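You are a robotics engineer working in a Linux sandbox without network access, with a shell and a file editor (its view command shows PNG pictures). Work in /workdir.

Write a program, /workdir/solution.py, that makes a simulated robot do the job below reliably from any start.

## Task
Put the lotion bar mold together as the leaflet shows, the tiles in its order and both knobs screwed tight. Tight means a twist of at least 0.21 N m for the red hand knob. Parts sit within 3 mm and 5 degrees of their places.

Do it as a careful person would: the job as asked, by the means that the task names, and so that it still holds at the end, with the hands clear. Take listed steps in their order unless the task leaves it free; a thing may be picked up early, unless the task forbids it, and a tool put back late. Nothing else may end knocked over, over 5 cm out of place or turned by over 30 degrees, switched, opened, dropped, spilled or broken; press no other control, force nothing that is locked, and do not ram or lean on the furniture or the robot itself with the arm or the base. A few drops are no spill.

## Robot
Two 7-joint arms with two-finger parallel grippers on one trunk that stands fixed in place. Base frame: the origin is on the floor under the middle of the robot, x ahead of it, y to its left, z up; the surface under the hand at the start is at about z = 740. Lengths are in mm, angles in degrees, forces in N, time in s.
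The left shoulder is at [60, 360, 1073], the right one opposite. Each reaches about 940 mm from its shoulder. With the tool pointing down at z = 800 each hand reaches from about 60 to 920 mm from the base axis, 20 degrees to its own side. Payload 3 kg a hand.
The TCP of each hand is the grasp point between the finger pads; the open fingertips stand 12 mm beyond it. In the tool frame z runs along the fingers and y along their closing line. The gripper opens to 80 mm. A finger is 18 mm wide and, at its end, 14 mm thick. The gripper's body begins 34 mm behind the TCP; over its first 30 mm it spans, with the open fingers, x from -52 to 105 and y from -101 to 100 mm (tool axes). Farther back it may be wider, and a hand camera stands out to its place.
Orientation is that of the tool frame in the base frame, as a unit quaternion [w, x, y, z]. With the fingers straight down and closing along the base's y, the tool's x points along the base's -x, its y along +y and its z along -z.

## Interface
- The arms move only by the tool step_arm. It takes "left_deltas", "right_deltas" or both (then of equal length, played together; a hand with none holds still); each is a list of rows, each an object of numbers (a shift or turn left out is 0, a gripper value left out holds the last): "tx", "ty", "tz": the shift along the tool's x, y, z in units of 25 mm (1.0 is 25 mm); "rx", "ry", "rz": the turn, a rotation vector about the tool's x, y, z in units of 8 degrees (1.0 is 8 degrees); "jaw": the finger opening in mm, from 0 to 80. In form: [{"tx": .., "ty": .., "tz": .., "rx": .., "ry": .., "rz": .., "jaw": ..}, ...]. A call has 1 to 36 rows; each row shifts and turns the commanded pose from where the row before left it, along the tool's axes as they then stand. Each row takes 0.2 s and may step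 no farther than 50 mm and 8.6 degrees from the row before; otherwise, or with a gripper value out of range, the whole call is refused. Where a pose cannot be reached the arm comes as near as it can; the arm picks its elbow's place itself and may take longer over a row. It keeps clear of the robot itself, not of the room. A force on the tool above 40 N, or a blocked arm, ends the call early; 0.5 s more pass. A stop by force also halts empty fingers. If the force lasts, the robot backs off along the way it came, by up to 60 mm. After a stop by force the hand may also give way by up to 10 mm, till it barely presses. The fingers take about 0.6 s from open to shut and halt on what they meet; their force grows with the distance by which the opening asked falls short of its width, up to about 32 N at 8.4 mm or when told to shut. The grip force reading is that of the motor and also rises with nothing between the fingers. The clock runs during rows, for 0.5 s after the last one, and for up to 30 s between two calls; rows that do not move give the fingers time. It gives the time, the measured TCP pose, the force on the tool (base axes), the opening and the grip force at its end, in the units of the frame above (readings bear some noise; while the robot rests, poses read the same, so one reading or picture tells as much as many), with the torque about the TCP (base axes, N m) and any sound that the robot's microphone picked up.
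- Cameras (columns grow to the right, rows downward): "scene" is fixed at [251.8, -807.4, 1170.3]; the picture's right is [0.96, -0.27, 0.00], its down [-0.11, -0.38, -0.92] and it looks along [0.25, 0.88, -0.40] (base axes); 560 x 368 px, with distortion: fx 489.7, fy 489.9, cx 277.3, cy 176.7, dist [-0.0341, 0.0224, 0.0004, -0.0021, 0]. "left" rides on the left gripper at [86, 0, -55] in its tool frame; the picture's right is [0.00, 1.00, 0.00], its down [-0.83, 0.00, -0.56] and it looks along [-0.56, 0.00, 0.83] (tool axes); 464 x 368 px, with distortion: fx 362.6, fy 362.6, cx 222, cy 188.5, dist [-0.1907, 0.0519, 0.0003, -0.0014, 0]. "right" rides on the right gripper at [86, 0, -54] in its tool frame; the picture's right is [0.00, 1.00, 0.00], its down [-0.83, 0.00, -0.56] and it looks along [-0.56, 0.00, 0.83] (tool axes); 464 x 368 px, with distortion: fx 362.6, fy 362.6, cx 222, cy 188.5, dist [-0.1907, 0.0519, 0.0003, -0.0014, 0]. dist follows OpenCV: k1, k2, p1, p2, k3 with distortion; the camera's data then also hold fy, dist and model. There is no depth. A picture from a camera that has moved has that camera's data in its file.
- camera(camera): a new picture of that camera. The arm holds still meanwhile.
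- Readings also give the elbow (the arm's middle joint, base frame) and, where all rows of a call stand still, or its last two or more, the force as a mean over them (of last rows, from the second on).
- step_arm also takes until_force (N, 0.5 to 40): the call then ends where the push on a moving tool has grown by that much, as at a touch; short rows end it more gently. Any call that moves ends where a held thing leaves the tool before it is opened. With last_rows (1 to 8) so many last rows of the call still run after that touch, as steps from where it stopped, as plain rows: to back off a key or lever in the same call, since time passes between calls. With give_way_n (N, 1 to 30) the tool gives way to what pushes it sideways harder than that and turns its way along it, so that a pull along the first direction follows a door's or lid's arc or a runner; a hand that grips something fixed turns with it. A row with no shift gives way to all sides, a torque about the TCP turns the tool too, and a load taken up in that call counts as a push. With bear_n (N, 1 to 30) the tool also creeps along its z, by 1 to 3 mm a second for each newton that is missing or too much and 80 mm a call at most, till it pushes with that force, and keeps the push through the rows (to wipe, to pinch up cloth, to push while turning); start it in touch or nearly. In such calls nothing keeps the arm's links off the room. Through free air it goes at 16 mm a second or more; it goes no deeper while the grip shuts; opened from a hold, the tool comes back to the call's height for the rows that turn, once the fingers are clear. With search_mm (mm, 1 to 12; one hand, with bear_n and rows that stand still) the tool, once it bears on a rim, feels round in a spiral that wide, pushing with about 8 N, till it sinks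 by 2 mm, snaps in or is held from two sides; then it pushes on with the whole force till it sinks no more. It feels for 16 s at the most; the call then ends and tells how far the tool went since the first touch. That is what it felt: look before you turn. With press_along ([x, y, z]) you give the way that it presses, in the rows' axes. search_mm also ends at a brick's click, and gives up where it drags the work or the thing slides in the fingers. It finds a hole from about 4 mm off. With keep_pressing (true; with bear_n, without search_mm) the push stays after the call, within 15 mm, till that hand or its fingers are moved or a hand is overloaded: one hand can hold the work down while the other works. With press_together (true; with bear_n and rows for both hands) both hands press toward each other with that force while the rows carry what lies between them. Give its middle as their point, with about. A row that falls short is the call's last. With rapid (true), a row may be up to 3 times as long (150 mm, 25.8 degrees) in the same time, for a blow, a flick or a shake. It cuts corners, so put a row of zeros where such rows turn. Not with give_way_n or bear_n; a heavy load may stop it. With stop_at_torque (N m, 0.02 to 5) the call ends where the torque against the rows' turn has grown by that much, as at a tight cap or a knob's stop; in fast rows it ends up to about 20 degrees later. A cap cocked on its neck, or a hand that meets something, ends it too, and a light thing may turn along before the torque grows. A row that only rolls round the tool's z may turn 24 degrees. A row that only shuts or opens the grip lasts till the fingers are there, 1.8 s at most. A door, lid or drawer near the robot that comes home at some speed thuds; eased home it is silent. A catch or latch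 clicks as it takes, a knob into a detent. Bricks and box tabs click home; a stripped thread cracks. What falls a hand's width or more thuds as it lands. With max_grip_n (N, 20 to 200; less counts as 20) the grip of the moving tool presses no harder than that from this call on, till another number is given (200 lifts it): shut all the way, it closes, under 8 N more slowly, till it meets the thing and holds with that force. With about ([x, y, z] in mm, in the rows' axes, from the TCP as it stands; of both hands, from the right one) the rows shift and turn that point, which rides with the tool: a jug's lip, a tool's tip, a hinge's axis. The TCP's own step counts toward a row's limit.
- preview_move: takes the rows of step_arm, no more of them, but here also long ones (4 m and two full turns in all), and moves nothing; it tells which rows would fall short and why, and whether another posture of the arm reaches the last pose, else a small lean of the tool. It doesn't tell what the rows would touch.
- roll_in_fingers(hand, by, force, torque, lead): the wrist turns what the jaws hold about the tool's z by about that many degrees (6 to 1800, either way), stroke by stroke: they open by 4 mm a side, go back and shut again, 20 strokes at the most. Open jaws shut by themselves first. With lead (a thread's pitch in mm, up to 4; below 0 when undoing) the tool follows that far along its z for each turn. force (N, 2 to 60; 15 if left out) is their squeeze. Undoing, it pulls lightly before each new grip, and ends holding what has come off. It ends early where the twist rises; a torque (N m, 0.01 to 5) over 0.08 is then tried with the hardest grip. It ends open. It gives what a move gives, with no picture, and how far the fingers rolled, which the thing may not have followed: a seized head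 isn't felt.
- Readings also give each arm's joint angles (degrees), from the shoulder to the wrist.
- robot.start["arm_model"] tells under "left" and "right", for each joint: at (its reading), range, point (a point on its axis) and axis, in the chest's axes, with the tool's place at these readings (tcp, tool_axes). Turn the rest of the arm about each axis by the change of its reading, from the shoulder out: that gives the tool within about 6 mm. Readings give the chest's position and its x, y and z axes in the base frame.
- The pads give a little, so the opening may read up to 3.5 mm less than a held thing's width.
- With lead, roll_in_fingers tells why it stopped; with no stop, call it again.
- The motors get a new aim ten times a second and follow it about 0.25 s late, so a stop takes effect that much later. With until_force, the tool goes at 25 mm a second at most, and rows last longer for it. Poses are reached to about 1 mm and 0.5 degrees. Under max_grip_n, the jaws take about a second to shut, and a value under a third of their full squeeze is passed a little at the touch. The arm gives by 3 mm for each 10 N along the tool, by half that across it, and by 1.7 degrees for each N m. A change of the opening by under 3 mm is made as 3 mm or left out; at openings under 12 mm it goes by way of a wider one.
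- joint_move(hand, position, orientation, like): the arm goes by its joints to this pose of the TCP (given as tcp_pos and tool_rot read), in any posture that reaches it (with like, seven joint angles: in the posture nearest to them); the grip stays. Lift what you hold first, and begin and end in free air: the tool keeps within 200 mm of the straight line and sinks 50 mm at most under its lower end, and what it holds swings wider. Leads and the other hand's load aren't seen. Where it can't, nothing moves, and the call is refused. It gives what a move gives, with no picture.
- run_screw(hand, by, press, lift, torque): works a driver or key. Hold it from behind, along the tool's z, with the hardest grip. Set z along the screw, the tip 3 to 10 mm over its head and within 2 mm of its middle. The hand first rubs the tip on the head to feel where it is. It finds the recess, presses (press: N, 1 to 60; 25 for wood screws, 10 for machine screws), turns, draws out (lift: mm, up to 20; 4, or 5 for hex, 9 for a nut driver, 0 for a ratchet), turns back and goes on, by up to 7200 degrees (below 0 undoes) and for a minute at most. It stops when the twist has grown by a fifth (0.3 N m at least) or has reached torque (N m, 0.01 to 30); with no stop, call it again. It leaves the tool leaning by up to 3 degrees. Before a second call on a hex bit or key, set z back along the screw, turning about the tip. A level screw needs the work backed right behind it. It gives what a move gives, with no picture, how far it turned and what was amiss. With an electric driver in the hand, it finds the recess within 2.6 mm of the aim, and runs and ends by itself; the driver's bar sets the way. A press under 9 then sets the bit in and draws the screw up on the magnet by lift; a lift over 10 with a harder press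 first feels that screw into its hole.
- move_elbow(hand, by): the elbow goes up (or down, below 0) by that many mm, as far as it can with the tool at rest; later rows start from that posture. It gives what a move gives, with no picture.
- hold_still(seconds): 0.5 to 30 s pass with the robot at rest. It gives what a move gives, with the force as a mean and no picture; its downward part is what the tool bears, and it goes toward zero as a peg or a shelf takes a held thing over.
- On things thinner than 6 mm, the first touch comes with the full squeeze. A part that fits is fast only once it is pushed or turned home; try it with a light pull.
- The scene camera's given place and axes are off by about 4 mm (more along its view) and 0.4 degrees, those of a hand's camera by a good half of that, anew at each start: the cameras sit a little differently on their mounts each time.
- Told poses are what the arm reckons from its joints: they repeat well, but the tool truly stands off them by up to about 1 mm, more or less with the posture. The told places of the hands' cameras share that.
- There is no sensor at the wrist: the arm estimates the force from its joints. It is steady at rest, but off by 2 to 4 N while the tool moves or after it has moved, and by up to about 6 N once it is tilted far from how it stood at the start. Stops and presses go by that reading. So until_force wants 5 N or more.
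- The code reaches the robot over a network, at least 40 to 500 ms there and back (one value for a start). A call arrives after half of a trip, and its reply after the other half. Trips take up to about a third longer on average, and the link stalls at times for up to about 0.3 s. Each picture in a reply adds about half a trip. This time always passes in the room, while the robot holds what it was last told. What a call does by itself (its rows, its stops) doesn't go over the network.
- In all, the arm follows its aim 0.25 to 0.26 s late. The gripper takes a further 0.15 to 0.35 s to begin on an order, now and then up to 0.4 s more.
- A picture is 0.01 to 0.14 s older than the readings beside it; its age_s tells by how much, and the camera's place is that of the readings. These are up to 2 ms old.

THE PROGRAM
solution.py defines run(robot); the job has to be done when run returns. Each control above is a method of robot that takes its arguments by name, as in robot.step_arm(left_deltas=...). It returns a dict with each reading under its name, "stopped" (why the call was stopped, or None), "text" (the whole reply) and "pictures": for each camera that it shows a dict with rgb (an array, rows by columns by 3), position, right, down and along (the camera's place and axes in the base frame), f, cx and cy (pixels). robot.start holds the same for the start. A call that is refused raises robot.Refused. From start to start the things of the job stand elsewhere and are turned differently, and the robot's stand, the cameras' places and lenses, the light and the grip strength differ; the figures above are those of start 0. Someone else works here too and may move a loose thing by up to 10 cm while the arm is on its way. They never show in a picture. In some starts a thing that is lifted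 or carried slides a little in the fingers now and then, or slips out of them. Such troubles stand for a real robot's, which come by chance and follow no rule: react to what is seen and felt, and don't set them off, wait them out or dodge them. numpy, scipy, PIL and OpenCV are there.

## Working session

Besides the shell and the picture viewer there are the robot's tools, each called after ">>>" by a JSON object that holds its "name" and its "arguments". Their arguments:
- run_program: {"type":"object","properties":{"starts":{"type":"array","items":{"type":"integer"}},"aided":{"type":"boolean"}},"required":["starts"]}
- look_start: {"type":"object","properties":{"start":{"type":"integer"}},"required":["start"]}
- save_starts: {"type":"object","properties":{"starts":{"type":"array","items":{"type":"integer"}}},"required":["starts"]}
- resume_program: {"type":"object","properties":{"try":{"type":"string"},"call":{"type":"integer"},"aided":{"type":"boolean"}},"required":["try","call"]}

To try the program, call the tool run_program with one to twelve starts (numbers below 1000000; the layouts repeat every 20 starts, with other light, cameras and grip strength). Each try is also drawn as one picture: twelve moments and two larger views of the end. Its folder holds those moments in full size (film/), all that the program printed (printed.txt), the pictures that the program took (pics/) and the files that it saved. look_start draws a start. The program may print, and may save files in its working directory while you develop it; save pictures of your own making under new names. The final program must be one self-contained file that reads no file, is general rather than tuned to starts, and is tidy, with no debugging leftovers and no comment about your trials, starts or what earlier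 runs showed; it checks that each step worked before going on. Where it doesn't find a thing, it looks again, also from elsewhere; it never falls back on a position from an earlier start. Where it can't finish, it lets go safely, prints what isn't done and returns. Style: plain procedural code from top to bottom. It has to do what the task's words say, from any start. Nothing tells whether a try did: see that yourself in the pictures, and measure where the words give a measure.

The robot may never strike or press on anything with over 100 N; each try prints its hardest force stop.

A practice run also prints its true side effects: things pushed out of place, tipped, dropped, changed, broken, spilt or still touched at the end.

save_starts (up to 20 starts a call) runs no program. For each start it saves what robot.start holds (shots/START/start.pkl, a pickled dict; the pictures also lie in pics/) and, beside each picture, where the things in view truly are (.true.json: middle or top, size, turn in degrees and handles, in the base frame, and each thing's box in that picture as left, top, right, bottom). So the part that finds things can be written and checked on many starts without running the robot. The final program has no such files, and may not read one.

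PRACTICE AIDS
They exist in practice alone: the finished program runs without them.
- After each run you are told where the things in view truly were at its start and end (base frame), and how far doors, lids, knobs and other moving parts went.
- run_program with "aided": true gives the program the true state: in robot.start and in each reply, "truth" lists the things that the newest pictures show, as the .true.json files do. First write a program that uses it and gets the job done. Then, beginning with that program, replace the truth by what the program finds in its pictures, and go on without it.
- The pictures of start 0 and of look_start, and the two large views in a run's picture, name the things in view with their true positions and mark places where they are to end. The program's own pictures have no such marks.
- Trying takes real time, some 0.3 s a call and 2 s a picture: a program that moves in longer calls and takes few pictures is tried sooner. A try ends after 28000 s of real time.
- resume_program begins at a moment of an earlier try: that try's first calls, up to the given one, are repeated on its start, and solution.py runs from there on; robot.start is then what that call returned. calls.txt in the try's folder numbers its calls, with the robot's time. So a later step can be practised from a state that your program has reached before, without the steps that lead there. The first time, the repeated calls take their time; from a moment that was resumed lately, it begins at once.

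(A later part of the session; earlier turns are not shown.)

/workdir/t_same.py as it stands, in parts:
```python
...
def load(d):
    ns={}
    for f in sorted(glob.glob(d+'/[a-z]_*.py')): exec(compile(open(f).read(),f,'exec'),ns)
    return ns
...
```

```bash
cd /workdir && cat src/i_job.py
```

```text
# ---------------------------------------------------------------- handling a part

# spots on top of a part: where its height is checked, and where it is pressed down
PRESS_AT = {"tile": [(0, 0, TILE_THICK)], "wall": [(x, 0, WALL_HEIGHT) for x in (-80, 80)],
            "end": [(x, 0, PLATE_HEIGHT) for x in (-16, 16)], "divider": [(x, 0, PLATE_HEIGHT) for x in (-16, 16)],
            "frame": [(x, 0, FRAME_THICK) for x in (-110, 110)]}
# a part that stays less than this over its seat is well started in it
STARTED = {"tile": 4, "wall": 4.5, "end": 16, "divider": 16, "frame": 10, "knob": 10}


def let_go(arm, width, back=35):
    """Opens the fingers a little and draws them back off the part."""
    move(arm, jaw=min(max(width + RELEASE_GAP, arm["opening"]), OPEN), rest=2)
    arm["load"] = None
    move(arm, arm["aim"] @ shift(z=-back), pace=12)


def holding(arm, width):
    """Tells whether the fingers are shut on something of this width."""
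    return width - min(4, width / 2) < arm["opening"] < width + 5


def pick(job, plan):
    """Grips and lifts the part. Tells how it went: "held", "again" or "lost"."""
    arm, part, grip, width = plan["arm"], plan["part"], plan["grip"], plan["width"]
    planned = part["pose"]
    if not travel(job, arm, raised(shift(z=70) @ planned @ grip, HOVER), jaw=OPEN):
        part["trouble"][arm["hand"]] += 10
        return "again"
    views = [look(arm)]
    if not remeasure(job, views, part, 5):
        return "lost"
    if length(difference(part["pose"], planned)) > 8:
        return "again"
    closing = (part["pose"] @ grip)[:3, 1]
    above = shift(*(22 * ((0, 0, 1) - closing[2] * closing)))
    move(arm, jaw=min(width + PICK_GAP, OPEN), rest=0)
    move(arm, above @ part["pose"] @ grip, pace=15, rest=2)
    if not remeasure(job, views + [look(arm)], part, 1.5):
        return "lost"
    move(arm, part["pose"] @ grip, pace=5, until_force=10)
    if length(difference(arm["pose"], part["pose"] @ grip)[:3]) > 3:
        part["trouble"][arm["hand"]] += 2
        move(arm, above @ arm["aim"], pace=10)
        return "lost"
    miss = inverse(part["pose"] @ grip) @ arm["pose"]
    arm["load"], arm["held"] = part, inverse(grip @ shift(miss[0, 3], 0, miss[2, 3]) @ turn(y=rotation_vector(miss)[1]))
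    stand = vacant_stand(job, part)
    if stand and length(difference(stand["pose"], part["pose"])[:3]) < 6:
        stand["pose"] = flat_pose(*part["pose"][:3, 3], heading(part["pose"]))
    move(arm, jaw=0, rest=2)
    if not holding(arm, width):
        let_go(arm, max(width, arm["opening"]))
        return "lost"
    for giver in job["arms"]:
        if giver is not arm and giver["load"]:
            let_go(giver, giver["opening"] + 6, back=80)
    move(arm, shift(z=25) @ arm["aim"], pace=8)
    return "held"


def set_down(job, arm, width, attitude=np.eye(4)):
    """Sets the load down: in a stand if it is held so that it can go there, else on a free spot of the board."""
    part = arm["load"]
    stand = vacant_stand(job, part) if lean(arm["held"]) > 140 and width < 20 else None
    if stand:
        goal = min((stand["pose"] @ turn(z=flip) @ inverse(arm["held"]) for flip in (0, 180)),
                   key=lambda tool: effort(arm["hand"], tool))
    else:
        goal = free_spot(job, arm, attitude)
    level = stand["pose"][2, 3] if stand else BOARD_TOP
    travel(job, arm, shift(z=20) @ goal)
    if holding(arm, width):
        measure_load(arm, [look(arm)])
        move(arm, shift(z=level - 1 - bottom(part["kind"], goal @ arm["held"])) @ goal, pace=4, until_force=7)
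    part["pose"] = arm["pose"] @ arm["held"]
    let_go(arm, width + 6)


def line_up(job, arm, seat, width):
    """Brings the load over its seat. Gives the tool's pose with the load seated, or None."""
    entry, goal = ENTRY[arm["load"]["kind"]], job["base"]["pose"] @ seat @ inverse(arm["held"])
    if not travel(job, arm, shift(z=entry + 35) @ goal):
        return None
    views = [look(arm)]
    for _ in range(3):
        move(arm, shift(z=entry + 11) @ goal, pace=6, until_force=15)
        views.append(look(arm))
        if not (holding(arm, width) and measure_load(arm, views[-2:])):
            return None
        mold = mold_in_view(job, views[-2:], slack=SLACK)
        if mold is None:
            return None
        goal = mold @ seat @ inverse(arm["held"])
        error = difference(goal, views[-1]["tool"])
        if length(error[:2]) < 2.5 and length(error[3:]) < 2:
            break
    return goal


def bear_down(arm, **options):
    """Presses the load straight down with 10 N."""
    rows = {arm["hand"] + "_deltas": [{} for _ in range(8)]}
    take_reading(arm, arm["robot"].step_arm(**rows, bear_n=10, press_along=(-arm["pose"][2, :3]).tolist(), **options))
    arm["aim"] = arm["pose"]


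def push_home(arm, goal, width):
    """Lowers the load into its seat; if it sticks, presses, and then feels round. Gives how far short it stays."""
    kind = arm["load"]["kind"]
    move(arm, shift(z=ENTRY[kind] + 3) @ goal, pace=5)
    move(arm, shift(z=-2) @ goal, pace=3, until_force=8, rest=0)
    for limit, options in ((1.5, {}), (3, {"search_mm": 3})):
        if arm["pose"][2, 3] - goal[2, 3] > limit + 8 * (kind == "knob") and holding(arm, width):
            bear_down(arm, **options)
    return arm["pose"][2, 3] - goal[2, 3]


def sits(part, seat, off):
    """Tells whether a part is in its seat, and notes it; a knob need only be on its stud."""
    if off is None or lean(off) > 3.5:
        return False
    if part["kind"] == "knob":
        there, place = length(off[:2, 3]) < 3 and off[2, 3] < 9, flat_pose(0, 0, off[2, 3], heading(off))
    else:
        errors = apply(off, PRESS_AT[part["kind"]]) - PRESS_AT[part["kind"]]
        there = length(errors.mean(0)[:2]) < 2.4 and -4 < errors[:, 2].max() < 2 and abs(heading(off)) < 3.5
        place = shift(*off[:2, 3])
    if there:
        part["seat"] = seat @ place
    return there


def press(job, arm, tool, depth, force, way=None):
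    """Sets the shut fingers on what lies at tool or up to depth under it; with a way, they drag it along."""
    if travel(job, arm, raised(shift(z=20) @ tool, HOVER), jaw=0):
        move(arm, shift(z=8) @ tool, pace=10)
        move(arm, shift(z=-depth) @ tool, pace=3, until_force=force, rest=0)
        if way is not None:
            move(arm, shift(z=-2.5) @ arm["pose"], pace=2)
            move(arm, shift(*way) @ arm["aim"], pace=4, until_force=15)
        move(arm, shift(z=30) @ arm["pose"], pace=12)


def see_home(job, part, seat):
    """Looks at a part from two sides, and presses it down if it sticks. Tells "seated", "again" or "lost"."""
    middle = apply(job["base"]["pose"] @ seat, np.mean(PRESS_AT.get(part["kind"], [MIDDLE["knob"]]), axis=0))
    for presses_left in (2, 1, 0):
        off = misfit(job, look_around(job, middle, 260 if part["kind"] in ("wall", "frame") else 200), part, seat)
        if off is None:
            return "lost"
        if sits(part, seat, off):
            return "seated"
        if length(off[:2, 3]) > 3 or off[2, 3] > STARTED[part["kind"]] or part["kind"] == "knob" or not presses_left:
            return "again"
        _, arm, tool = pressing(job, part, max(apply(part["pose"], PRESS_AT[part["kind"]]), key=lambda point: point[2]))
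        press(job, arm, tool, ENTRY[part["kind"]] + 5, 20)


def insert(job, plan):
    """Puts the load into its seat. Tells "seated", "again" or "lost"."""
    arm, part, seat, width = plan["arm"], plan["part"], plan["seat"], plan["width"]
    for _ in range(3):
        goal = line_up(job, arm, seat, width) if holding(arm, width) else None
        if not holding(arm, width):
            part["pose"], arm["load"] = arm["pose"] @ arm["held"], None
            return "lost"
        if goal is None:
            break
        if push_home(arm, goal, width) < STARTED[part["kind"]]:
            let_go(arm, width)
            return see_home(job, part, seat)
        move(arm, shift(z=ENTRY[part["kind"]] + 11) @ goal, pace=6)
    part["trouble"][arm["hand"]] += 2
    set_down(job, arm, width)
    measure_mold(job)
    return "lost"


def hand_over(job, plan):
    """Holds a plate upright in the air for the other hand to take and insert. Tells "seated", "again" or "lost"."""
    giver, part, then = plan["arm"], plan["part"], plan["then"]
    swing(giver, plan["shown"])
    for _ in range(3):
        if not holding(giver, plan["width"]) or length(difference(giver["pose"], plan["shown"])) > 10:
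            break
        part["pose"] = giver["pose"] @ giver["held"]
        swing(then["arm"], shift(z=120) @ part["pose"] @ then["grip"])
        if pick(job, then) == "held":
            return insert(job, then)
    park(job, then["arm"])
    swing(giver, tool_pose(*HAND_OVER))
    set_down(job, giver, plan["width"])
    return "lost"


# ---------------------------------------------------------------- the job

KNOB_SEATS = [shift(u, 0, MOLD_TOP + FRAME_THICK) for u in (STUD_AT, -STUD_AT)]
THREAD = 1.25


def cheapest(plans):
    return min(filter(None, plans), key=lambda plan: plan["cost"], default=None)


def choose(job, parts, seat):
    """The best plan for one of the parts: straight to the seat, else by way of a free spot or of the other hand."""
    best, fallen = None, [part for part in parts if part["kind"] in PLATES and lean(part["pose"]) > 8]
    for part in sorted(parts, key=lambda part: apart(part["pose"], job["base"]["pose"] @ seat)):
        best = seat_plan(job, part, seat, best["cost"] - 1 if best else 25) or best
    if best is None or best["cost"] > 9:
        other = cheapest(regrip_plan(job, part) for part in parts if part["kind"] in LIES)
        best = other if other and (best is None or other["cost"] + 6 < best["cost"]) else best
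    return best or cheapest([hand_over_plan(job, part, seat) for part in fallen]
                            + [clearing_plan(job, part) for part in fallen])


def on_mold(job, part):
    """Tells whether a part lies on or over the base."""
    points = apply(inverse(job["base"]["pose"]) @ part["pose"], INSIDE[part["kind"]])
    return ((np.abs(points[:, :2]) < (150, 45)).all(1) & (points[:, 2] > BASE_TOP)).any()


def check_walls(job):
    """Till an end holds them, the walls can be knocked over in their grooves; such a one counts as loose again."""
    kinds = [thing["kind"] for thing in seated(job)]
    for wall in [thing for thing in seated(job) if thing["kind"] == "wall" and "end" not in kinds]:
        if see_home(job, wall, wall["seat"]) != "seated":
            wall["seat"] = None


def search_for(job, part):
    """Looks for a tile or knob where it was last; failing that, and for any other part, all over the table."""
    kind, colour = part["kind"], part["colour"]
    if kind in LIES:
        part["pose"] = shift(z=BOARD_TOP - bottom(kind, part["pose"])) @ part["pose"]
    if kind not in LIES or not inspect(job, part):
        check_walls(job)
        survey(job)
        if missing(job, kind, colour):
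            survey(job)
        for other in loose(job, kind, colour):
            other["inspected"] &= apart(other["pose"], part["pose"]) > 25


def found_in_seat(job, kind, colour, seat):
    """Looks for a missing part in its seat. Tells whether it is seated there."""
    part = new_thing(kind, job["base"]["pose"] @ seat, colour)
    job["things"].append(part)
    outcome = see_home(job, part, seat)
    if outcome == "lost":
        job["things"].pop()
    return outcome == "seated"


def carry(job, plan):
    """Takes the load where the plan says. Tells "seated", "again" or "lost"."""
    if "then" in plan:
        return hand_over(job, plan)
    if plan["seat"] is not None:
        return insert(job, plan)
    set_down(job, plan["arm"], plan["width"], plan["attitude"])
    return "lost"


def install(job, kind, colour, seat):
    """Gets a part of this kind into the seat, first of all one that lies on the mold. Tells whether it did."""
    misses, dragged, done, job["failed"] = 0, np.zeros(3), len(seated(job)), []
    for attempt in range(15):
        if len(seated(job)) < done:
            break
        if attempt and missing(job, kind, colour) and found_in_seat(job, kind, colour, seat):
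            return True
        parts = [part for part in loose(job, kind, colour) if part["inspected"] or inspect(job, part)]
        parts = [part for part in parts if on_mold(job, part) and attempt < 8] or parts
        plan = choose(job, parts, seat)
        if parts and kind not in LIES and (plan is None or misses > 2):
            plan, misses = drag_plan(job, parts[attempt % len(parts)], seat, dragged) or plan, 0
        if plan is None:
            survey(job)
            continue
        if "way" in plan:
            press(job, plan["arm"], plan["tool"], 12, 8, plan["way"])
            outcome, dragged = "lost", plan["way"]
        else:
            tool = plan["part"]["pose"] @ plan["grip"]
            outcome = pick(job, plan)
            misses = 0 if outcome == "held" else misses + 1
            job["failed"] += [tool] if outcome == "lost" else []
        if outcome == "held":
            outcome = carry(job, plan)
        if outcome == "seated":
            return True
        if outcome != "again":
            search_for(job, plan["part"])
    return False


def occupant(job, kind, seat):
    """The part of this kind that is in the seat, or None."""
    parts = [thing for thing in seated(job) if thing["kind"] == kind]
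    return next((part for part in parts if apart(part["seat"], seat) < 10), None)


def knob_stays(job, arm, knob, seat):
    """Measures a knob on its stud anew; if it has come off, looks for it."""
    if sits(knob, seat, misfit(job, [look(arm)], knob, seat)) or see_home(job, knob, seat) == "seated":
        return True
    knob["seat"] = None
    search_for(job, knob)
    return False


def turn_knob(job, knob, seat):
    """Screws a knob on by some turns with the hardest grip. Tells whether it is down and turns no further."""
    tools = [tool_pose(*apply(knob["pose"], (0, 0, 16)), yaw) for yaw in range(0, 360, 15)]
    arm, tool = min(itertools.product(job["arms"], tools), key=lambda pair: effort(pair[0]["hand"], pair[1]))
    travel(job, arm, shift(z=35) @ tool, jaw=48)
    if not knob_stays(job, arm, knob, seat):
        return False
    before = inverse(seat) @ knob["seat"]
    tool[:3, 3] = apply(knob["pose"], (0, 0, 16))
    if not (travel(job, arm, shift(z=35) @ tool, jaw=48) and move(arm, tool, pace=6, until_force=10)):
        move(arm, shift(z=35) @ tool, pace=12)
        return False
    angle = 210.0 + 60 * int(np.clip((before[2, 3] - 2) * 6 / THREAD, 0, 11))
    reply = arm["robot"].roll_in_fingers(hand=arm["hand"], by=angle, lead=THREAD, force=60, torque=0.6)
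    take_reading(arm, reply)
    arm["aim"] = arm["pose"]
    let_go(arm, 32)
    if not knob_stays(job, arm, knob, seat):
        return False
    after = inverse(seat) @ knob["seat"]
    tried = abs(wrapped(reply["fingers rolled"], 60)) > 20 or "twist" in (reply["stopped"] or "")
    return tried and after[2, 3] < 3 and abs(wrapped(heading(before) - heading(after), 60)) < 10


def tighten(job):
    """Screws the knobs down by turns, since one alone would lever the frame up. Tells whether both are tight."""
    tight = 0
    for seat in 14 * KNOB_SEATS:
        if not (occupant(job, "knob", seat) or install(job, "knob", "red", seat)):
            break
        tight = tight + 1 if turn_knob(job, occupant(job, "knob", seat), seat) else 0
        if tight == 2:
            break
    return tight == 2


def leaflet_steps(job):
    """The leaflet's steps: a name, the part's kind and colour, and its seat. Plates go to the farthest seat first."""
    stands = [thing["pose"] for thing in job["things"] if thing["kind"] == "divider stand"]
    way = -1 if sum((inverse(job["base"]["pose"]) @ stand)[0, 3] for stand in stands) > 0 else 1
    steps = [(f"{colour} tile", "tile", colour, flat_pose(PITCH * (i - 2), 0, BASE_TOP, 90))
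             for i, colour in enumerate(job["order"])]
    steps += [("wall", "wall", "pale", shift(0, v, WALL_FOOT)) for v in (WALL_AT, -WALL_AT)]
    steps += [("end", "end", "teal", flat_pose(way * u, 0, BASE_TOP, 90)) for u in (END_AT, -END_AT)]
    steps += [("divider", "divider", "pale", flat_pose(way * PITCH * u, 0, BASE_TOP, 90))
              for u in (1.5, 0.5, -0.5, -1.5)]
    steps += [("clamp frame", "frame", "dark", shift(z=MOLD_TOP))]
    return steps + [("knob", "knob", "red", seat) for seat in KNOB_SEATS]


def open_steps(job, todo):
    return [(name, kind, colour, seat) for name, kind, colour, seat in todo if occupant(job, kind, seat) is None]


def prepare(job):
    """Surveys the table, again from elsewhere while something is missing. Tells whether the work can begin."""
    for _ in range(3):
        ready = survey(job)
        if ready and not any(missing(job, kind, colour) for kind, colour in STOCK):
            break
    return ready


def assemble(job):
    """Does the leaflet's steps in their order. Gives what isn't done, or None."""
    if not prepare(job):
        return "nothing is put together, as the leaflet, the board or the base wasn't found"
    todo, setbacks = leaflet_steps(job), 0
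    while open_steps(job, todo):
        done = len(seated(job))
        if not install(job, *open_steps(job, todo)[0][1:]):
            setbacks += 1
            if len(seated(job)) >= done or setbacks > 3:
                return "still to be fitted and screwed down: " + ", ".join(step[0] for step in open_steps(job, todo))
    if not tighten(job):
        return "the knobs aren't tight"
    return None if measure_mold(job) else "the finished mold couldn't be checked"


def clear_hands(job):
    """Sets down whatever is still held, and takes both hands away from the table."""
    for arm in job["arms"]:
        if arm["load"]:
            set_down(job, arm, arm["opening"])
        park(job, arm)


def run(robot):
    job = {"arms": [new_arm(robot, hand) for hand in SIDE], "things": [], "board": None, "base": None, "order": None,
           "rounds": 0, "failed": []}
    try:
        undone = assemble(job)
    except robot.Refused as refusal:
        undone = f"the work was broken off, as the robot refused a call ({refusal})"
    try:
        clear_hands(job)
    except robot.Refused as refusal:
        undone = undone or f"the hands aren't clear, as the robot refused a call ({refusal})"
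    print(f"Not done: {undone}." if undone else "The mold is put together and both knobs are tight.")
```

```bash
cd /workdir && ls runs | tail -12 && cat x_tiles.py && grep -n -i "REACH\|other arm\|refus\|stop" runs/050_start1052/printed.txt | head -40
```

```text
049_start1046
049_start1053
050_start1042
050_start1044
050_start1046
050_start1047
050_start1048
050_start1049
050_start1050
050_start1052
050_start1053
050_start1059
# ---- experiment: overturns, stands up or drops tiles, and stops after the tiles (never in the final program)
import random as _rnd
_T = {"mode": None}
_lying0, _insert0, _install1, _steps1 = lying_pose, insert, install, leaflet_steps
def leaflet_steps(job): return _steps1(job)[:5]
def tighten(job): return True
def install(job, kind, colour, seat):
    if "seeded" not in _T: _rnd.seed(int(job["arms"][0]["mount"][0, 3] * 1e6)); _T["seeded"] = True
    _T["mode"] = _rnd.choice(["flip", "stand", "flip", "mold", "mold"])
    state = _T["mode"]
    ok = _install1(job, kind, colour, seat)
    if not ok: log("EVENT", "GAVEUP-" + state)
    return ok
def lying_pose(views, kind, colour, near, others):
    pose = _lying0(views, kind, colour, near, others)
    if pose is not None: log("EVENT", f"lies{lean(pose):.0f}" + ("e" if abs(pose[2, 0]) > 0.8 else ""))
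    if pose is None or _T["mode"] not in ("flip", "stand"): return pose
    if lean(pose) > 160:
        _T["mode"] = None; log("EVENT", "FLIPPED"); return pose
    if lean(pose) > 60 and _T["mode"] == "stand":
        _T["mode"] = None; log("EVENT", "STOOD"); return None
    return rolled(kind, pose, 180)
def insert(job, plan):
    if _T["mode"] not in ("drop", "mold"): return _insert0(job, plan)
    arm, part, mode = plan["arm"], plan["part"], _T["mode"]
    _T["mode"] = None
    if mode == "drop":
        goal = shift(z=_rnd.uniform(15, 80)) @ free_spot(job, arm, turn(y=_rnd.uniform(25, 55)))
    else:
        goal = job["base"]["pose"] @ shift(_rnd.uniform(-25, 25), _rnd.uniform(-35, 35), _rnd.uniform(45, 90)) @ plan["seat"] @ inverse(arm["held"])
    travel(job, arm, goal)
    part["pose"], arm["load"] = arm["pose"] @ arm["held"], None
    move(arm, jaw=80, rest=2)
    log("EVENT", f"DROP-{mode}")
    return "lost"
```

```bash
cd /workdir && cat dev_log.py | head -150; cat t_spot.py
```

```text
# ---- development hooks
import pickle as _pk, time as _time, base64 as _b64, zlib as _zl
np.set_printoptions(suppress=True, linewidth=220, precision=2)
_LOG = open("log.txt", "w")
_N = {"view": 0, "call": 0, "t": 0}
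def log(*a):
    print(f"[{_N['call']} {_N['t']:.0f}s]", *a, file=_LOG, flush=True)
class _Spy:
    def __init__(self, robot): self._r = robot; self.start = robot.start; self.Refused = robot.Refused
    def __getattr__(self, name):
        f = getattr(self._r, name)
        def g(**k):
            _N["call"] += 1
            try: r = f(**k)
            except self._r.Refused as e:
                log("EVENT REFUSED", name, str(e)[:200].replace(" ", "_")); raise
            _N["t"] = r.get("time_s", _N["t"]); _N["last"] = r
            if name == "camera":
                _N["pic"] = r["pictures"]
                if "truth" in r: _N["truth"] = r["truth"]
            else:
                rest = " / ".join(l for l in r["text"].splitlines() if not l.startswith(("left_", "right_", "chest", "time_s", "stopped", "left joints", "right joints", "stops so far")))
                st = (r["stopped"] or "")
                if name not in ("step_arm", "joint_move") or rest or (st and "by as much as was asked" not in st):
                    log("  REPLY", name, {a: b for a, b in k.items() if "deltas" not in a}, st[:300], "|", rest)
            return r
        return g
def _short(x):
    if isinstance(x, np.ndarray) and x.shape == (4, 4): return f"<{x[:3,3].round(1)} h{heading(x):.1f} l{lean(x):.1f}>"
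    if isinstance(x, dict) and "hand" in x and "aim" in x: return x["hand"]
    if isinstance(x, dict) and "kind" in x: return f"{x['colour']} {x['kind']} {_short(x['pose'])}"
    if isinstance(x, dict) and "grip" in x: return f"PLAN {_short(x['part'])} {x['arm']['hand']} cost {x.get('cost', 0):.1f} grip {_short(x['grip'])} w{x['width']} tilt {None if 'attitude' not in x else round(lean(x['attitude']))} seat {_short(x.get('seat'))}"
    if isinstance(x, dict) and "way" in x: return f"DRAG {_short(x['part'])} {x['arm']['hand']} {_short(x['tool'])} {x['way']}"
    if isinstance(x, dict): return ""
    if isinstance(x, list) and len(x) > 4: return ""
    if isinstance(x, (list, tuple)): return "[" + " ".join(_short(y) for y in x[:6] if not isinstance(y, tuple)) + "]"
    if isinstance(x, float): return f"{x:.2f}"
    return str(x)
def _wrap(name, args=True):
    f = globals()[name]
    def g(*a, **k):
        t = _time.process_time(); r = f(*a, **k)
        log(name.upper(), *([_short(x) for x in a] if args else []), "->", _short(r), f"({_time.process_time() - t:.1f}s)")
        return r
    globals()[name] = g
for _n in ("choose", "pick", "insert", "sits", "push_home", "measure_mold", "inspect", "free_spot", "line_up", "misfit", "turn_knob", "search_for", "set_down", "see_home", "press", "drag_plan", "hand_over", "found_in_seat", "find_mold", "find_fallen", "fallen_pose"):
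    if _n in globals(): _wrap(_n, _n not in ("choose", "pick", "insert", "hand_over"))
_move, _look, _new_arm = move, look, new_arm
def new_arm(robot, hand): return {"robot": _Spy(robot)} if "_CASES" in globals() else _new_arm(_Spy(robot), hand)
def move(arm, *path, **k):
    goal = path[-1] if path else arm["aim"]
    ok = _move(arm, *path, **k)
    log(" move", arm["hand"][0], goal[:3, 3].round(1), "miss", difference(arm["pose"], goal), "F", arm["force"], "w", arm["opening"], "elb", np.round(_N["last"][arm["hand"] + "_elbow"]), "q", np.round(_N["last"][arm["hand"] + "_joint angles"]).astype(int), k, "" if ok else "NOT")
    return ok
def look(arm):
    v = _look(arm)
    v["n"] = _N["view"]; _N["view"] += 1
    _pk.dump({"picture": _N["pic"][arm["hand"]], "opening": arm["opening"], "mount": arm["mount"], "hand": arm["hand"], "truth": _N.get("truth"), "gain": arm.get("gain")}, open(f"v{v['n']:03d}.pkl", "wb"))
    log(" look", v["n"])
    return v
_swing = swing
def swing(arm, goal):
    _swing(arm, goal)
    log(" swing", arm["hand"][0], raised(goal, HIGH)[:3, 3].round(1), "miss", difference(arm["pose"], raised(goal, HIGH)), "q", np.round(arm["joints"]).astype(int))
_bear_down = bear_down
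def bear_down(arm, **k):
    a = arm["pose"]; _bear_down(arm, **k); log("EVENT", ("search" if k else "bear") + "(" + ",".join(f"{x:.0f}" for x in difference(arm["pose"], a)[:3]) + ")")
_measure_load = measure_load
def measure_load(arm, views):
    a = arm["held"]; r = _measure_load(arm, views); d = difference(arm["held"], a)
    if not r or length(d[:3]) > 2 or length(d[3:]) > 2: log("EVENT", f"slid({d[0]:.0f},{d[2]:.0f},{d[4]:.0f})" if r else "load-unseen")
    return r
_fit = fit
def _kind(form): return next((a for a, b in SHAPES.items() if b is form), "mold")
def fit(views, form, guess, others, search, freedom, pivot=np.eye(4), slack=0.01):
    k = dict(search=search, freedom=freedom, pivot=pivot, slack=slack)
    r = _fit(views, form, guess, others, **k)
    if all("n" in v for v in views):
        l = inverse(guess) @ r[0]
        log("   fit", _kind(form), [v["n"] for v in views], np.r_[l[:3, 3], rotation_vector(l)], round(r[1], 2))
        _pk.dump(([v["n"] for v in views], _kind(form), guess, r, [(_kind(f), p) for f, p in others], k), _FITLOG); _FITLOG.flush()
    return r
_FITLOG = open("fits.pkl", "wb")
_find_loose = find_loose
def find_loose(job, views):
    r = _find_loose(job, views)
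    log("FOUND", "; ".join(f"{t['colour']} {t['kind']} {t['pose'][:3,3].round().astype(int)}" for t in job["things"] if t["colour"] and t["seat"] is None))
    return r
_mount = install
def install(job, kind, colour, *a):
    state = dict(job, arms=[{k: v for k, v in arm.items() if k != "robot"} for arm in job["arms"]])
    _pk.dump((_N["call"], state), open(f"state{_N['call']:04d}.pkl", "wb"))
    log("MOUNT", kind, colour)
    return _mount(job, kind, colour, *a)
_choose = choose
def choose(job, parts, seat):
    state = dict(job, arms=[{k: v for k, v in arm.items() if k != "robot"} for arm in job["arms"]])
    _pk.dump((_N["call"], state), open(f"state{_N['call']:04d}.pkl", "wb"))
    return _choose(job, parts, seat)
_tighten = tighten
def tighten(job):
    state = dict(job, arms=[{k: v for k, v in arm.items() if k != "robot"} for arm in job["arms"]])
    _pk.dump((_N["call"], state), open(f"state{_N['call']:04d}.pkl", "wb"))
    log("MOUNT tighten")
    return _tighten(job)
_prepare, _steps = prepare, leaflet_steps
def prepare(job):
    if "_CASES" not in globals(): return _prepare(job)
    start = job["arms"][0]["robot"].start
    _, at, later, blob = min(_CASES, key=lambda case: abs(case[0] - start["time_s"]))
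    _, old = _pk.loads(_zl.decompress(_b64.b64decode(blob)))
    _N["call"] = at
    for arm, new in zip(old["arms"], job["arms"]): arm["robot"] = new["robot"]
    job.update(old)
    if later:
        for arm in job["arms"]:
            take_reading(arm, start); arm["aim"], arm["load"] = arm["pose"], None
        survey(job)
    return True
def leaflet_steps(job):
    todo = _steps(job)
    if "_CASES" not in globals(): return todo
    count = len(seated(job)) - 1 + _MOUNTS
    if count < len(todo): globals()["tighten"] = lambda job: True
    return todo[:count]
from dv import *
def case(run,call,hand):
    job=state(run,call); job['failed']=[]
    seat=[s for s in leaflet_steps(job) if occupant(job,s[1],s[3]) is None][0]
    part=loose(job,'tile',seat[2])[0]
    log=[l for l in open(run+'/log.txt') if l.startswith(f'[{call} ') and 'CHOOSE' in l][0]
    if 'l180' not in log and part['pose'][2,2]>0.9 and 'l0.0> left cost 13.9' not in log: pass
    plan=choose(job,[part],seat[3]); arm=plan['arm']; arm['load'],arm['held'],arm['opening']=part,inverse(plan['grip']),plan['width']
    t=time.time(); g=free_spot(job,arm,plan['attitude'])
    pts=np.vstack([hand_points(min(arm["opening"] + 25, OPEN)), apply(arm["held"], INSIDE['tile'])])
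    print(run,call,arm['hand'],'w',plan['width'],'grip',round(lean(plan['grip'])),'att',round(lean(plan['attitude'])),'->',g[:3,3],'tilt',round(180-lean(g)),'room',round(room(apply(g,pts),obstacles(job['things'],part,job['board'])),1),'part lean',round(lean(g@arm['held'])),f'{time.time()-t:.1f}s',part['trouble'])
case('runs/049_start1044',45,'left'); case('runs/049_start1053',66,'right'); case('runs/049_start1053',289,'right'); case('runs/049_start1044',81,'right')
```

```bash
cd /workdir && grep -n "REPLY\|EVENT\|CHOOSE\|FREE_SPOT\|NOT$" runs/050_start1052/log.txt | cut -c1-330 | head -70
```

```text
63:[45 69s] EVENT lies0
65:[45 69s] CHOOSE -> PLAN yellow tile <[566.6 236.6 751.1] h97.9 l0.0> left cost 2.3 grip <[-0.  -2.  14.2] h90.0 l180.0> w54 tilt None seat <[-80.   0.  20.] h90.0 l0.0> (0.2s)
79:[55 87s] EVENT DROP-mold
143:[103 158s] EVENT lies0
147:[103 158s] CHOOSE -> PLAN yellow tile <[546.8  92.2 771.4] h32.4 l0.0> left cost 1.7 grip <[-0.  -2.  14.2] h90.0 l180.0> w54 tilt None seat <[-80.   0.  20.] h90.0 l0.0> (0.2s)
172:[117 177s]  move l [504.3 104.5 784.6] miss [ 0.06  0.79  2.19 -0.36  0.06 -0.13] F [-0.7  1.4  0.2] w 53.6 elb [ 243.  257. 1323.] q [ 29  25   0 134   0  21 -60] {'pace': 3, 'until_force': 8, 'rest': 0} NOT
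203:[128 192s] EVENT lies0
205:[128 192s] CHOOSE -> PLAN purple tile <[543.5 415.  741.2] h175.8 l0.0> left cost 2.1 grip <[ 0.   2.  14.2] h-90.0 l180.0> w54 tilt None seat <[-40.   0.  20.] h-90.0 l0.0> (0.2s)
219:[138 210s] EVENT DROP-mold
233:[142 214s] EVENT lies0
236:[142 214s] CHOOSE -> PLAN purple tile <[519.8  46.5 774.8] h21.0 l0.0> left cost 1.6 grip <[-0.  -2.  14.2] h90.0 l180.0> w54 tilt None seat <[-40.   0.  20.] h90.0 l0.0> (0.2s)
291:[167 250s] EVENT lies0
293:[167 250s] CHOOSE -> PLAN green tile <[634.9 230.6 762.5] h64.3 l180.0> left cost 9.8 grip <[-0.  -8.9 -5.3] h-90.0 l30.0> w54 tilt 58 seat None (2.4s)
305:[175 264s] FREE_SPOT  left <[0. 0. 0.] h0.0 l57.5> -> <[492.7 309.4 777.3] h-120.0 l122.5> (0.9s)
332:[187 287s] EVENT lies90
335:[187 287s] CHOOSE -> PLAN green tile <[490.5 306.  767.4] h150.1 l90.1> right cost 14.4 grip <[-0.  -4.1 15.3] h90.0 l120.0> w54 tilt 53 seat None (4.7s)
351:[199 312s] FREE_SPOT  right <[0. 0. 0.] h0.0 l52.5> -> <[510.3 305.7 770.2] h30.0 l135.4> (18.5s)
352:[200 335s]   REPLY step_arm {}  | right hand out of reach, approached as far as the arm can: row 20 (row 20: the arm would meet the other arm; short by 1.0 mm and 5.0 degrees)
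353:[200 335s]  move r [510.3 305.7 790.2] miss [ -5.82  -2.27  67.91   4.11  34.34 -27.64] F [-2.3  0.4 -0.2] w 53.7 elb [ 274. -142. 1187.] q [  39   56   25   74  -37   40 -100] {} NOT
354:[201 336s]   REPLY step_arm {}  | right hand out of reach, approached as far as the arm can: row 1 (row 1: the arm would meet the other arm; short by 30.0 mm and 0.0 degrees)
355:[201 336s]  move r [504.5 303.5 960. ] miss [  0.6    0.   -97.66   0.11  -0.     0.01] F [-1.6  0.6 -0.6] w 53.7 elb [ 274. -143. 1189.] q [  39   56   25   74  -37   41 -100] {'rest': 0} NOT
356:[202 336s] EVENT REFUSED joint_move it_found_no_way_there;_nothing_moved
368:[208 346s]  move r [488.6 293.1 960. ] miss [  4.05  -3.65 -11.06  -1.64  -1.76  -0.08] F [  3.3   0.  -21.2] w 65.8 elb [ 211. -150. 1272.] q [ 53  38   3  92 -70  23 -96] {'rest': 0} NOT
369:[209 347s]   REPLY joint_move {'hand': 'right', 'position': [400.6379379744451, -379.3795045053454, 1059.3585621121513], 'orientation': [6.123233995736766e-17, 0.0, 1.0, 0.0], 'like': [-3.366460663429801, -37.18031304497344, 0.0, 155.24046273005246, 5.504288697157965e-16, 62.00881570948638, -3.366460663429791]} stopped (righ
386:[215 360s] EVENT lies180
387:[215 360s] EVENT FLIPPED
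390:[215 360s] CHOOSE -> PLAN green tile <[511.  307.5 762.8] h120.7 l180.0> left cost 10.0 grip <[ 0.  13.1 -4.6] h90.0 l30.0> w54 tilt 60 seat None (2.1s)
402:[223 374s] FREE_SPOT  left <[0. 0. 0.] h0.0 l60.0> -> <[492.8 309.7 780.4] h-120.0 l120.0> (0.8s)
409:[226 385s]  move l [492.8 309.7 778.8] miss [-0.68 -0.41  2.04  0.03 -0.33  0.27] F [-0.7 -1.1  1.8] w 53.6 elb [ 311.  402. 1277.] q [ -9  37   0 120  44  76  18] {'pace': 4, 'until_force': 7} NOT
427:[233 397s] EVENT lies90
430:[233 397s] CHOOSE -> PLAN green tile <[489.7 305.4 767.8] h149.7 l90.2> right cost 17.3 grip <[-0.  -4.1 15.3] h90.0 l120.0> w54 tilt 53 seat None (4.5s)
447:[246 423s] FREE_SPOT  right <[0. 0. 0.] h0.0 l52.5> -> <[510.6 305.9 771.3] h30.0 l135.4> (18.4s)
448:[247 446s]   REPLY step_arm {}  | right hand out of reach, approached as far as the arm can: row 20 (row 20: the arm would meet the other arm; short by 1.0 mm and 4.0 degrees)
449:[247 446s]  move r [510.6 305.9 791.3] miss [ -6.1   -3.13  66.75   4.69  33.51 -27.03] F [-1.8 -0.1 -0.1] w 53.9 elb [ 273. -142. 1191.] q [  40   55   24   75  -37   39 -100] {} NOT
450:[248 447s]   REPLY step_arm {}  | right hand out of reach, approached as far as the arm can: row 1 (row 1: the arm would meet the other arm; short by 30.0 mm and 0.0 degrees)
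451:[248 447s]  move r [504.5 302.8 960. ] miss [  0.2   -0.3  -97.56   0.     0.11   0.01] F [-1.2  1.2 -1.2] w 53.9 elb [ 272. -143. 1193.] q [  39   55   24   75  -36   39 -100] {'rest': 0} NOT
452:[249 447s] EVENT REFUSED joint_move it_found_no_way_there;_nothing_moved
464:[255 456s]  move r [489.3 293.3 960. ] miss [  3.3   -1.86 -11.16  -1.34  -1.8   -0.07] F [  3.   -0.7 -19.3] w 66.0 elb [ 209. -148. 1271.] q [ 54  38   2  92 -70  22 -95] {'rest': 0} NOT
465:[256 457s]   REPLY joint_move {'hand': 'right', 'position': [400.6379379744451, -379.3795045053454, 1059.3585621121513], 'orientation': [6.123233995736766e-17, 0.0, 1.0, 0.0], 'like': [-3.366460663429801, -37.18031304497344, 0.0, 155.24046273005246, 5.504288697157965e-16, 62.00881570948638, -3.366460663429791]} stopped (righ
482:[262 470s] EVENT lies0
485:[262 470s] CHOOSE -> PLAN green tile <[510.2 307.1 750.6] h120.2 l0.0> left cost 2.4 grip <[-0.  -2.  14.2] h90.0 l180.0> w54 tilt None seat <[ 0.  0. 20.] h90.0 l0.0> (0.2s)
540:[287 512s] EVENT lies0
542:[287 512s] CHOOSE -> PLAN pink tile <[390.3 308.7 763.4] h0.9 l180.0> left cost 9.0 grip <[16.1 -0.  -3.8] h180.0 l52.5> w34 tilt 38 seat None (1.9s)
554:[295 525s] FREE_SPOT  left <[0. 0. 0.] h0.0 l37.5> -> <[492.3 308.9 793.7] h60.0 l142.5> (0.7s)
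561:[298 534s]  move l [492.3 308.9 792.6] miss [ 0.21  0.04  1.72  0.01 -0.04  0.07] F [ 0.7 -0.2  1.1] w 33.7 elb [ 260.  419. 1324.] q [ -25   26   21  134   29   48 -148] {'pace': 4, 'until_force': 7} NOT
579:[305 544s] EVENT lies90e
582:[305 544s] CHOOSE -> PLAN pink tile <[488.9 304.  778.3] h-62.7 l90.1> right cost 13.2 grip <[16.1  0.  10.8] h180.0 l127.5> w34 tilt 42 seat None (4.9s)
599:[318 569s] FREE_SPOT  right <[0. 0. 0.] h0.0 l42.5> -> <[498.6 299.  768. ] h30.0 l137.5> (8.7s)
600:[319 583s]   REPLY step_arm {}  | right hand out of reach, approached as far as the arm can: row 22 (row 22: the arm would meet the other arm; short by 1.0 mm and 8.0 degrees)
601:[319 583s]  move r [498.6 299.  788. ] miss [ -2.81  -1.21  91.97   4.29  31.18 -22.66] F [-0.5 -0.3 -1. ] w 34.2 elb [ 287. -164. 1202.] q [  32   54   33   78  -45   40 -101] {} NOT
602:[320 584s]   REPLY step_arm {}  | right hand out of reach, approached as far as the arm can: row 1 (row 1: the arm would meet the other arm; short by 27.0 mm and 0.0 degrees)
603:[320 584s]  move r [495.8 297.8 960. ] miss [ -0.1    0.   -80.06  -0.     0.11   0.01] F [-0.6 -0.2 -1. ] w 34.2 elb [ 287. -164. 1202.] q [  32   54   34   78  -45   40 -101] {'rest': 0} NOT
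604:[321 584s] EVENT REFUSED joint_move it_found_no_way_there;_nothing_moved
633:[334 604s] EVENT lies180
634:[334 604s] EVENT FLIPPED
637:[334 604s] CHOOSE -> PLAN pink tile <[510.5 307.4 763. ] h30.0 l180.0> left cost 8.6 grip <[ 3.9  0.  -4.7] h0.0 l30.0> w34 tilt 60 seat None (1.7s)
649:[342 618s] FREE_SPOT  left <[0. 0. 0.] h0.0 l60.0> -> <[492.4 308.9 782. ] h-120.0 l120.0> (0.8s)
674:[352 641s] EVENT lies90e
677:[352 641s] CHOOSE -> PLAN pink tile <[489.3 304.3 778.3] h-93.1 l90.1> right cost 11.9 grip <[17.3  0.  11.7] h180.0 l127.5> w34 tilt 45 seat None (5.1s)
694:[365 669s] FREE_SPOT  right <[0. 0. 0.] h0.0 l45.0> -> <[418.7 270.1 767.6] h120.0 l135.0> (9.5s)
695:[366 681s]   REPLY step_arm {}  | right hand out of reach, approached as far as the arm can: row 12 (row 12: the arm would meet the other arm; short by 1.0 mm and 4.0 degrees)
696:[366 681s]  move r [418.7 270.1 787.6] miss [ 24.99   9.68  68.32 -34.49 -60.07  39.76] F [0.6 0.8 0.8] w 34.2 elb [  67.  -54. 1186.] q [100  60 -49  88  32  38  61] {} NOT
697:[367 682s]   REPLY step_arm {}  | right hand out of reach, approached as far as the arm can: row 1 (row 1: the arm would meet the other arm; short by 33.0 mm and 0.0 degrees)
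698:[367 682s]  move r [443.7 279.8 960. ] miss [   0.7    -0.2  -102.86   -0.01   -0.11   -0.  ] F [0.5 0.6 0.1] w 34.2 elb [  66.  -54. 1186.] q [101  60 -49  88  32  38  61] {'rest': 0} NOT
706:[371 689s]  move r [418.7 270.1 766.5] miss [ 0.29 -0.42  2.2  -0.09  0.01 -0.1 ] F [-0.3 -1.5  1.5] w 34.2 elb [ 248. -123. 1195.] q [50 54  6 88 66 39 59] {'pace': 4, 'until_force': 7} NOT
727:[381 704s] EVENT lies0
730:[381 704s] CHOOSE -> PLAN pink tile <[411.  285.6 751.3] h120.0 l0.0> left cost 6.0 grip <[ -0.  -12.   14.2] h-90.0 l180.0> w54 tilt None seat <[40.  0. 20.] h-90.0 l0.0> (1.2s)
777:[406 742s] CHOOSE -> None (0.0s)
837:[451 806s] EVENT lies0
839:[451 806s] CHOOSE -> PLAN orange tile <[568.2 225.2 763.1] h59.1 l180.0> left cost 8.1 grip <[ 3.9  0.  -4.7] h0.0 l30.0> w34 tilt 60 seat None (1.7s)
```

```bash
cd /workdir && grep -c "other arm" runs/0[34][0-9]_*/log.txt runs/050_*/log.txt 2>/dev/null | grep -v ":0"; grep -h "other arm" runs/050_*/log.txt | cut -c1-300
```

```text
runs/045_start1004/log.txt:1
runs/049_start1040/log.txt:2
runs/049_start1044/log.txt:1
runs/050_start1046/log.txt:2
runs/050_start1048/log.txt:8
runs/050_start1049/log.txt:1
runs/050_start1050/log.txt:1
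runs/050_start1052/log.txt:9
runs/050_start1053/log.txt:2
runs/050_start1059/log.txt:2
[84 146s]   REPLY step_arm {}  | right hand out of reach, approached as far as the arm can: row 2 (row 2: the arm would meet the other arm; short by 7.0 mm and 0.0 degrees)
[131 244s]   REPLY step_arm {}  | right hand out of reach, approached as far as the arm can: row 2 (row 2: the arm would meet the other arm; short by 8.0 mm and 0.0 degrees)
[502 940s]   REPLY step_arm {}  | right hand out of reach, approached as far as the arm can: row 5 (row 5: the arm would meet the other arm; short by 7.0 mm and 7.0 degrees)
[503 941s]   REPLY step_arm {}  | right hand out of reach, approached as far as the arm can: row 1 (row 1: the arm would meet the other arm; short by 34.0 mm and 0.0 degrees)
[505 942s]   REPLY step_arm {}  | right hand out of reach, approached as far as the arm can: row 1 (row 1: the arm would meet the other arm; short by 6.0 mm and 7.0 degrees)
[507 945s]   REPLY step_arm {}  | right hand out of reach, approached as far as the arm can: row 1 (row 1: the arm would meet the other arm; short by 12.0 mm and 0.0 degrees)
[508 946s]   REPLY step_arm {}  | right hand out of reach, approached as far as the arm can: row 1 (row 1: the arm would meet the other arm; short by 34.0 mm and 0.0 degrees)
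[529 997s]   REPLY step_arm {}  | right hand out of reach, approached as far as the arm can: row 4 (row 4: the arm would meet the other arm; short by 7.0 mm and 7.0 degrees)
[530 998s]   REPLY step_arm {}  | right hand out of reach, approached as far as the arm can: row 1 (row 1: the arm would meet the other arm; short by 34.0 mm and 0.0 degrees)
[532 999s]   REPLY step_arm {}  | right hand out of reach, approached as far as the arm can: row 1 (row 1: the arm would meet the other arm; short by 7.0 mm and 7.0 degrees)
[81 145s]   REPLY step_arm {}  | right hand out of reach, approached as far as the arm can: row 4 (row 4: the arm would meet the other arm; short by 34.0 mm and 0.0 degrees)
[297 569s]   REPLY step_arm {}  | right hand out of reach, approached as far as the arm can: row 3 (row 3: the arm would meet the other arm; short by 18.0 mm and 0.0 degrees)
[200 335s]   REPLY step_arm {}  | right hand out of reach, approached as far as the arm can: row 20 (row 20: the arm would meet the other arm; short by 1.0 mm and 5.0 degrees)
[201 336s]   REPLY step_arm {}  | right hand out of reach, approached as far as the arm can: row 1 (row 1: the arm would meet the other arm; short by 30.0 mm and 0.0 degrees)
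[247 446s]   REPLY step_arm {}  | right hand out of reach, approached as far as the arm can: row 20 (row 20: the arm would meet the other arm; short by 1.0 mm and 4.0 degrees)
[248 447s]   REPLY step_arm {}  | right hand out of reach, approached as far as the arm can: row 1 (row 1: the arm would meet the other arm; short by 30.0 mm and 0.0 degrees)
[256 457s]   REPLY joint_move {'hand': 'right', 'position': [400.6379379744451, -379.3795045053454, 1059.3585621121513], 'orientation': [6.123233995736766e-17, 0.0, 1.0, 0.0], 'like': [-3.366460663429801, -37.18031304497344, 0.0, 155.24046273005246, 5.504288697157965e-16, 62.00881570948638, -3.36646
[319 583s]   REPLY step_arm {}  | right hand out of reach, approached as far as the arm can: row 22 (row 22: the arm would meet the other arm; short by 1.0 mm and 8.0 degrees)
[320 584s]   REPLY step_arm {}  | right hand out of reach, approached as far as the arm can: row 1 (row 1: the arm would meet the other arm; short by 27.0 mm and 0.0 degrees)
[366 681s]   REPLY step_arm {}  | right hand out of reach, approached as far as the arm can: row 12 (row 12: the arm would meet the other arm; short by 1.0 mm and 4.0 degrees)
[367 682s]   REPLY step_arm {}  | right hand out of reach, approached as far as the arm can: row 1 (row 1: the arm would meet the other arm; short by 33.0 mm and 0.0 degrees)
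[117 241s]   REPLY step_arm {}  | right hand out of reach, approached as far as the arm can: row 4 (row 4: the arm would meet the other arm; short by 12.0 mm and 0.0 degrees)
[186 406s]   REPLY step_arm {}  | right hand out of reach, approached as far as the arm can: row 3 (row 3: the arm would meet the other arm; short by 10.0 mm and 0.0 degrees)
[149 321s]   REPLY step_arm {}  | right hand out of reach, approached as far as the arm can: row 2 (row 2: the arm would meet the other arm; short by 30.0 mm and 0.0 degrees)
[430 970s]   REPLY step_arm {}  | right hand out of reach, approached as far as the arm can: row 2 (row 2: the arm would meet the other arm; short by 10.0 mm and 0.0 degrees)
```

View /workdir/start0/pics/000_scene.png

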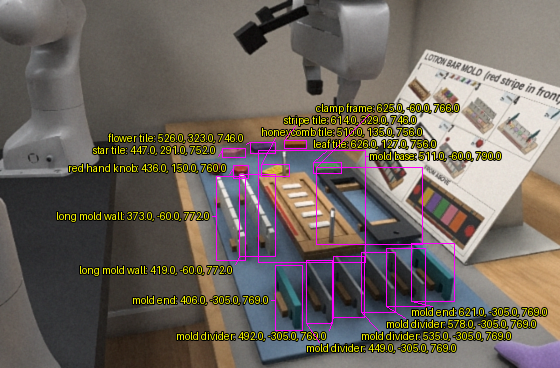

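```bash
cd /workdir && python - <<'E'
import pickle,glob
s=pickle.load(open(sorted(glob.glob('shots/*/start.pkl'))[0],'rb'))
for h in ('left','right'):
    m=s['arm_model'][h]
    js=m['joints'] if isinstance(m,dict) and 'joints' in m else m
    print(h,[ (j['range']) for j in js] if isinstance(js,list) else js.keys())
E
cat dv.py | head -40; ls runs/050_start1052 | grep -v pkl | head -20
```

```text
left dict_keys(['at', 'range', 'point', 'axis', 'slides', 'tcp', 'tool_axes'])
right dict_keys(['at', 'range', 'point', 'axis', 'slides', 'tcp', 'tool_axes'])
import glob,pickle,json,sys,time
for f in sorted(glob.glob('/workdir/src/[a-z]_*.py')): exec(compile(open(f).read(),f,'exec'))
np.set_printoptions(suppress=True,linewidth=200,precision=2)
def lv(run,n,mount=None):
    r=pickle.load(open(f'{run}/{n}.pkl','rb')); h,p=list(r['pictures'].items())[0]
    return make_view(p,r['read'][h+'_width'] if 'read' in r else 80,MOUNT if mount is None else mount)
def draw(view,items,scale=2,others=(),rot=True):
    im=cv2.resize(view['rgb'].astype(np.uint8)[:,:,::-1],None,fx=scale,fy=scale,interpolation=cv2.INTER_CUBIC)
    for i,(form,pose) in enumerate(items):
        pr=edge_probes(view,form,pose,[o for j,o in enumerate(items) if j!=i]+list(others),3)
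        if not len(pr['points']): continue
        off,w=nearest_edges(pr,1.5)
        for p,o,ww in zip(project(view,pr['points']),off,w):
            q=(p+0.5)*scale-0.5
            cv2.circle(im,(int(q[0]*16),int(q[1]*16)),14,(0,255,0) if abs(o)<0.8 and ww>0.2 else (0,0,255),-1,cv2.LINE_AA,4)
    return cv2.rotate(im,cv2.ROTATE_180) if rot else im
def sheet(ims,out,cols):
    ims=list(ims)
    while len(ims)%cols: ims.append(ims[0]*0)
    cv2.imwrite(out,np.vstack([np.hstack(ims[i:i+cols]) for i in range(0,len(ims),cols)]))
def vv(run,n,mount=None):
    r=pickle.load(open(f'{run}/v{n:03d}.pkl','rb'))
    v=make_view(r['picture'],r['opening'],r['mount'] if mount is None else mount,1.0 if r.get('gain') is None else r['gain']); v['hand']=r['hand']; v['truth']=r.get('truth'); v['n']=n
    return v
def survey_views(run):
    out=[]
    for ns in ((0,1,2,3),(4,5,6,7)):
        raw=[vv(run,n) for n in ns]; m=camera_mount(raw); g=white_balance(raw)
        for n in ns:
            r=pickle.load(open(f'{run}/v{n:03d}.pkl','rb')); v=make_view(r['picture'],r['opening'],m,g); v['gain']=g; out.append(v)
    return out
def truth(s):
    T={}
    for f in glob.glob(f'/workdir/shots/{s%20}/pics/*.true.json'):
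        d=json.load(open(f))
        for t in (d if isinstance(d,list) else d['things']):
            if t['centre'] not in [u['centre'] for u in T.get(t['name'],[])]: T.setdefault(t['name'],[]).append(t)
    return T
def srun(s): return f'/workdir/runs/{"008" if s<30 else "009"}_start{s}'
def fits(run):
calls.txt
film
film.png
log.txt
pics
printed.txt
solution.py
```

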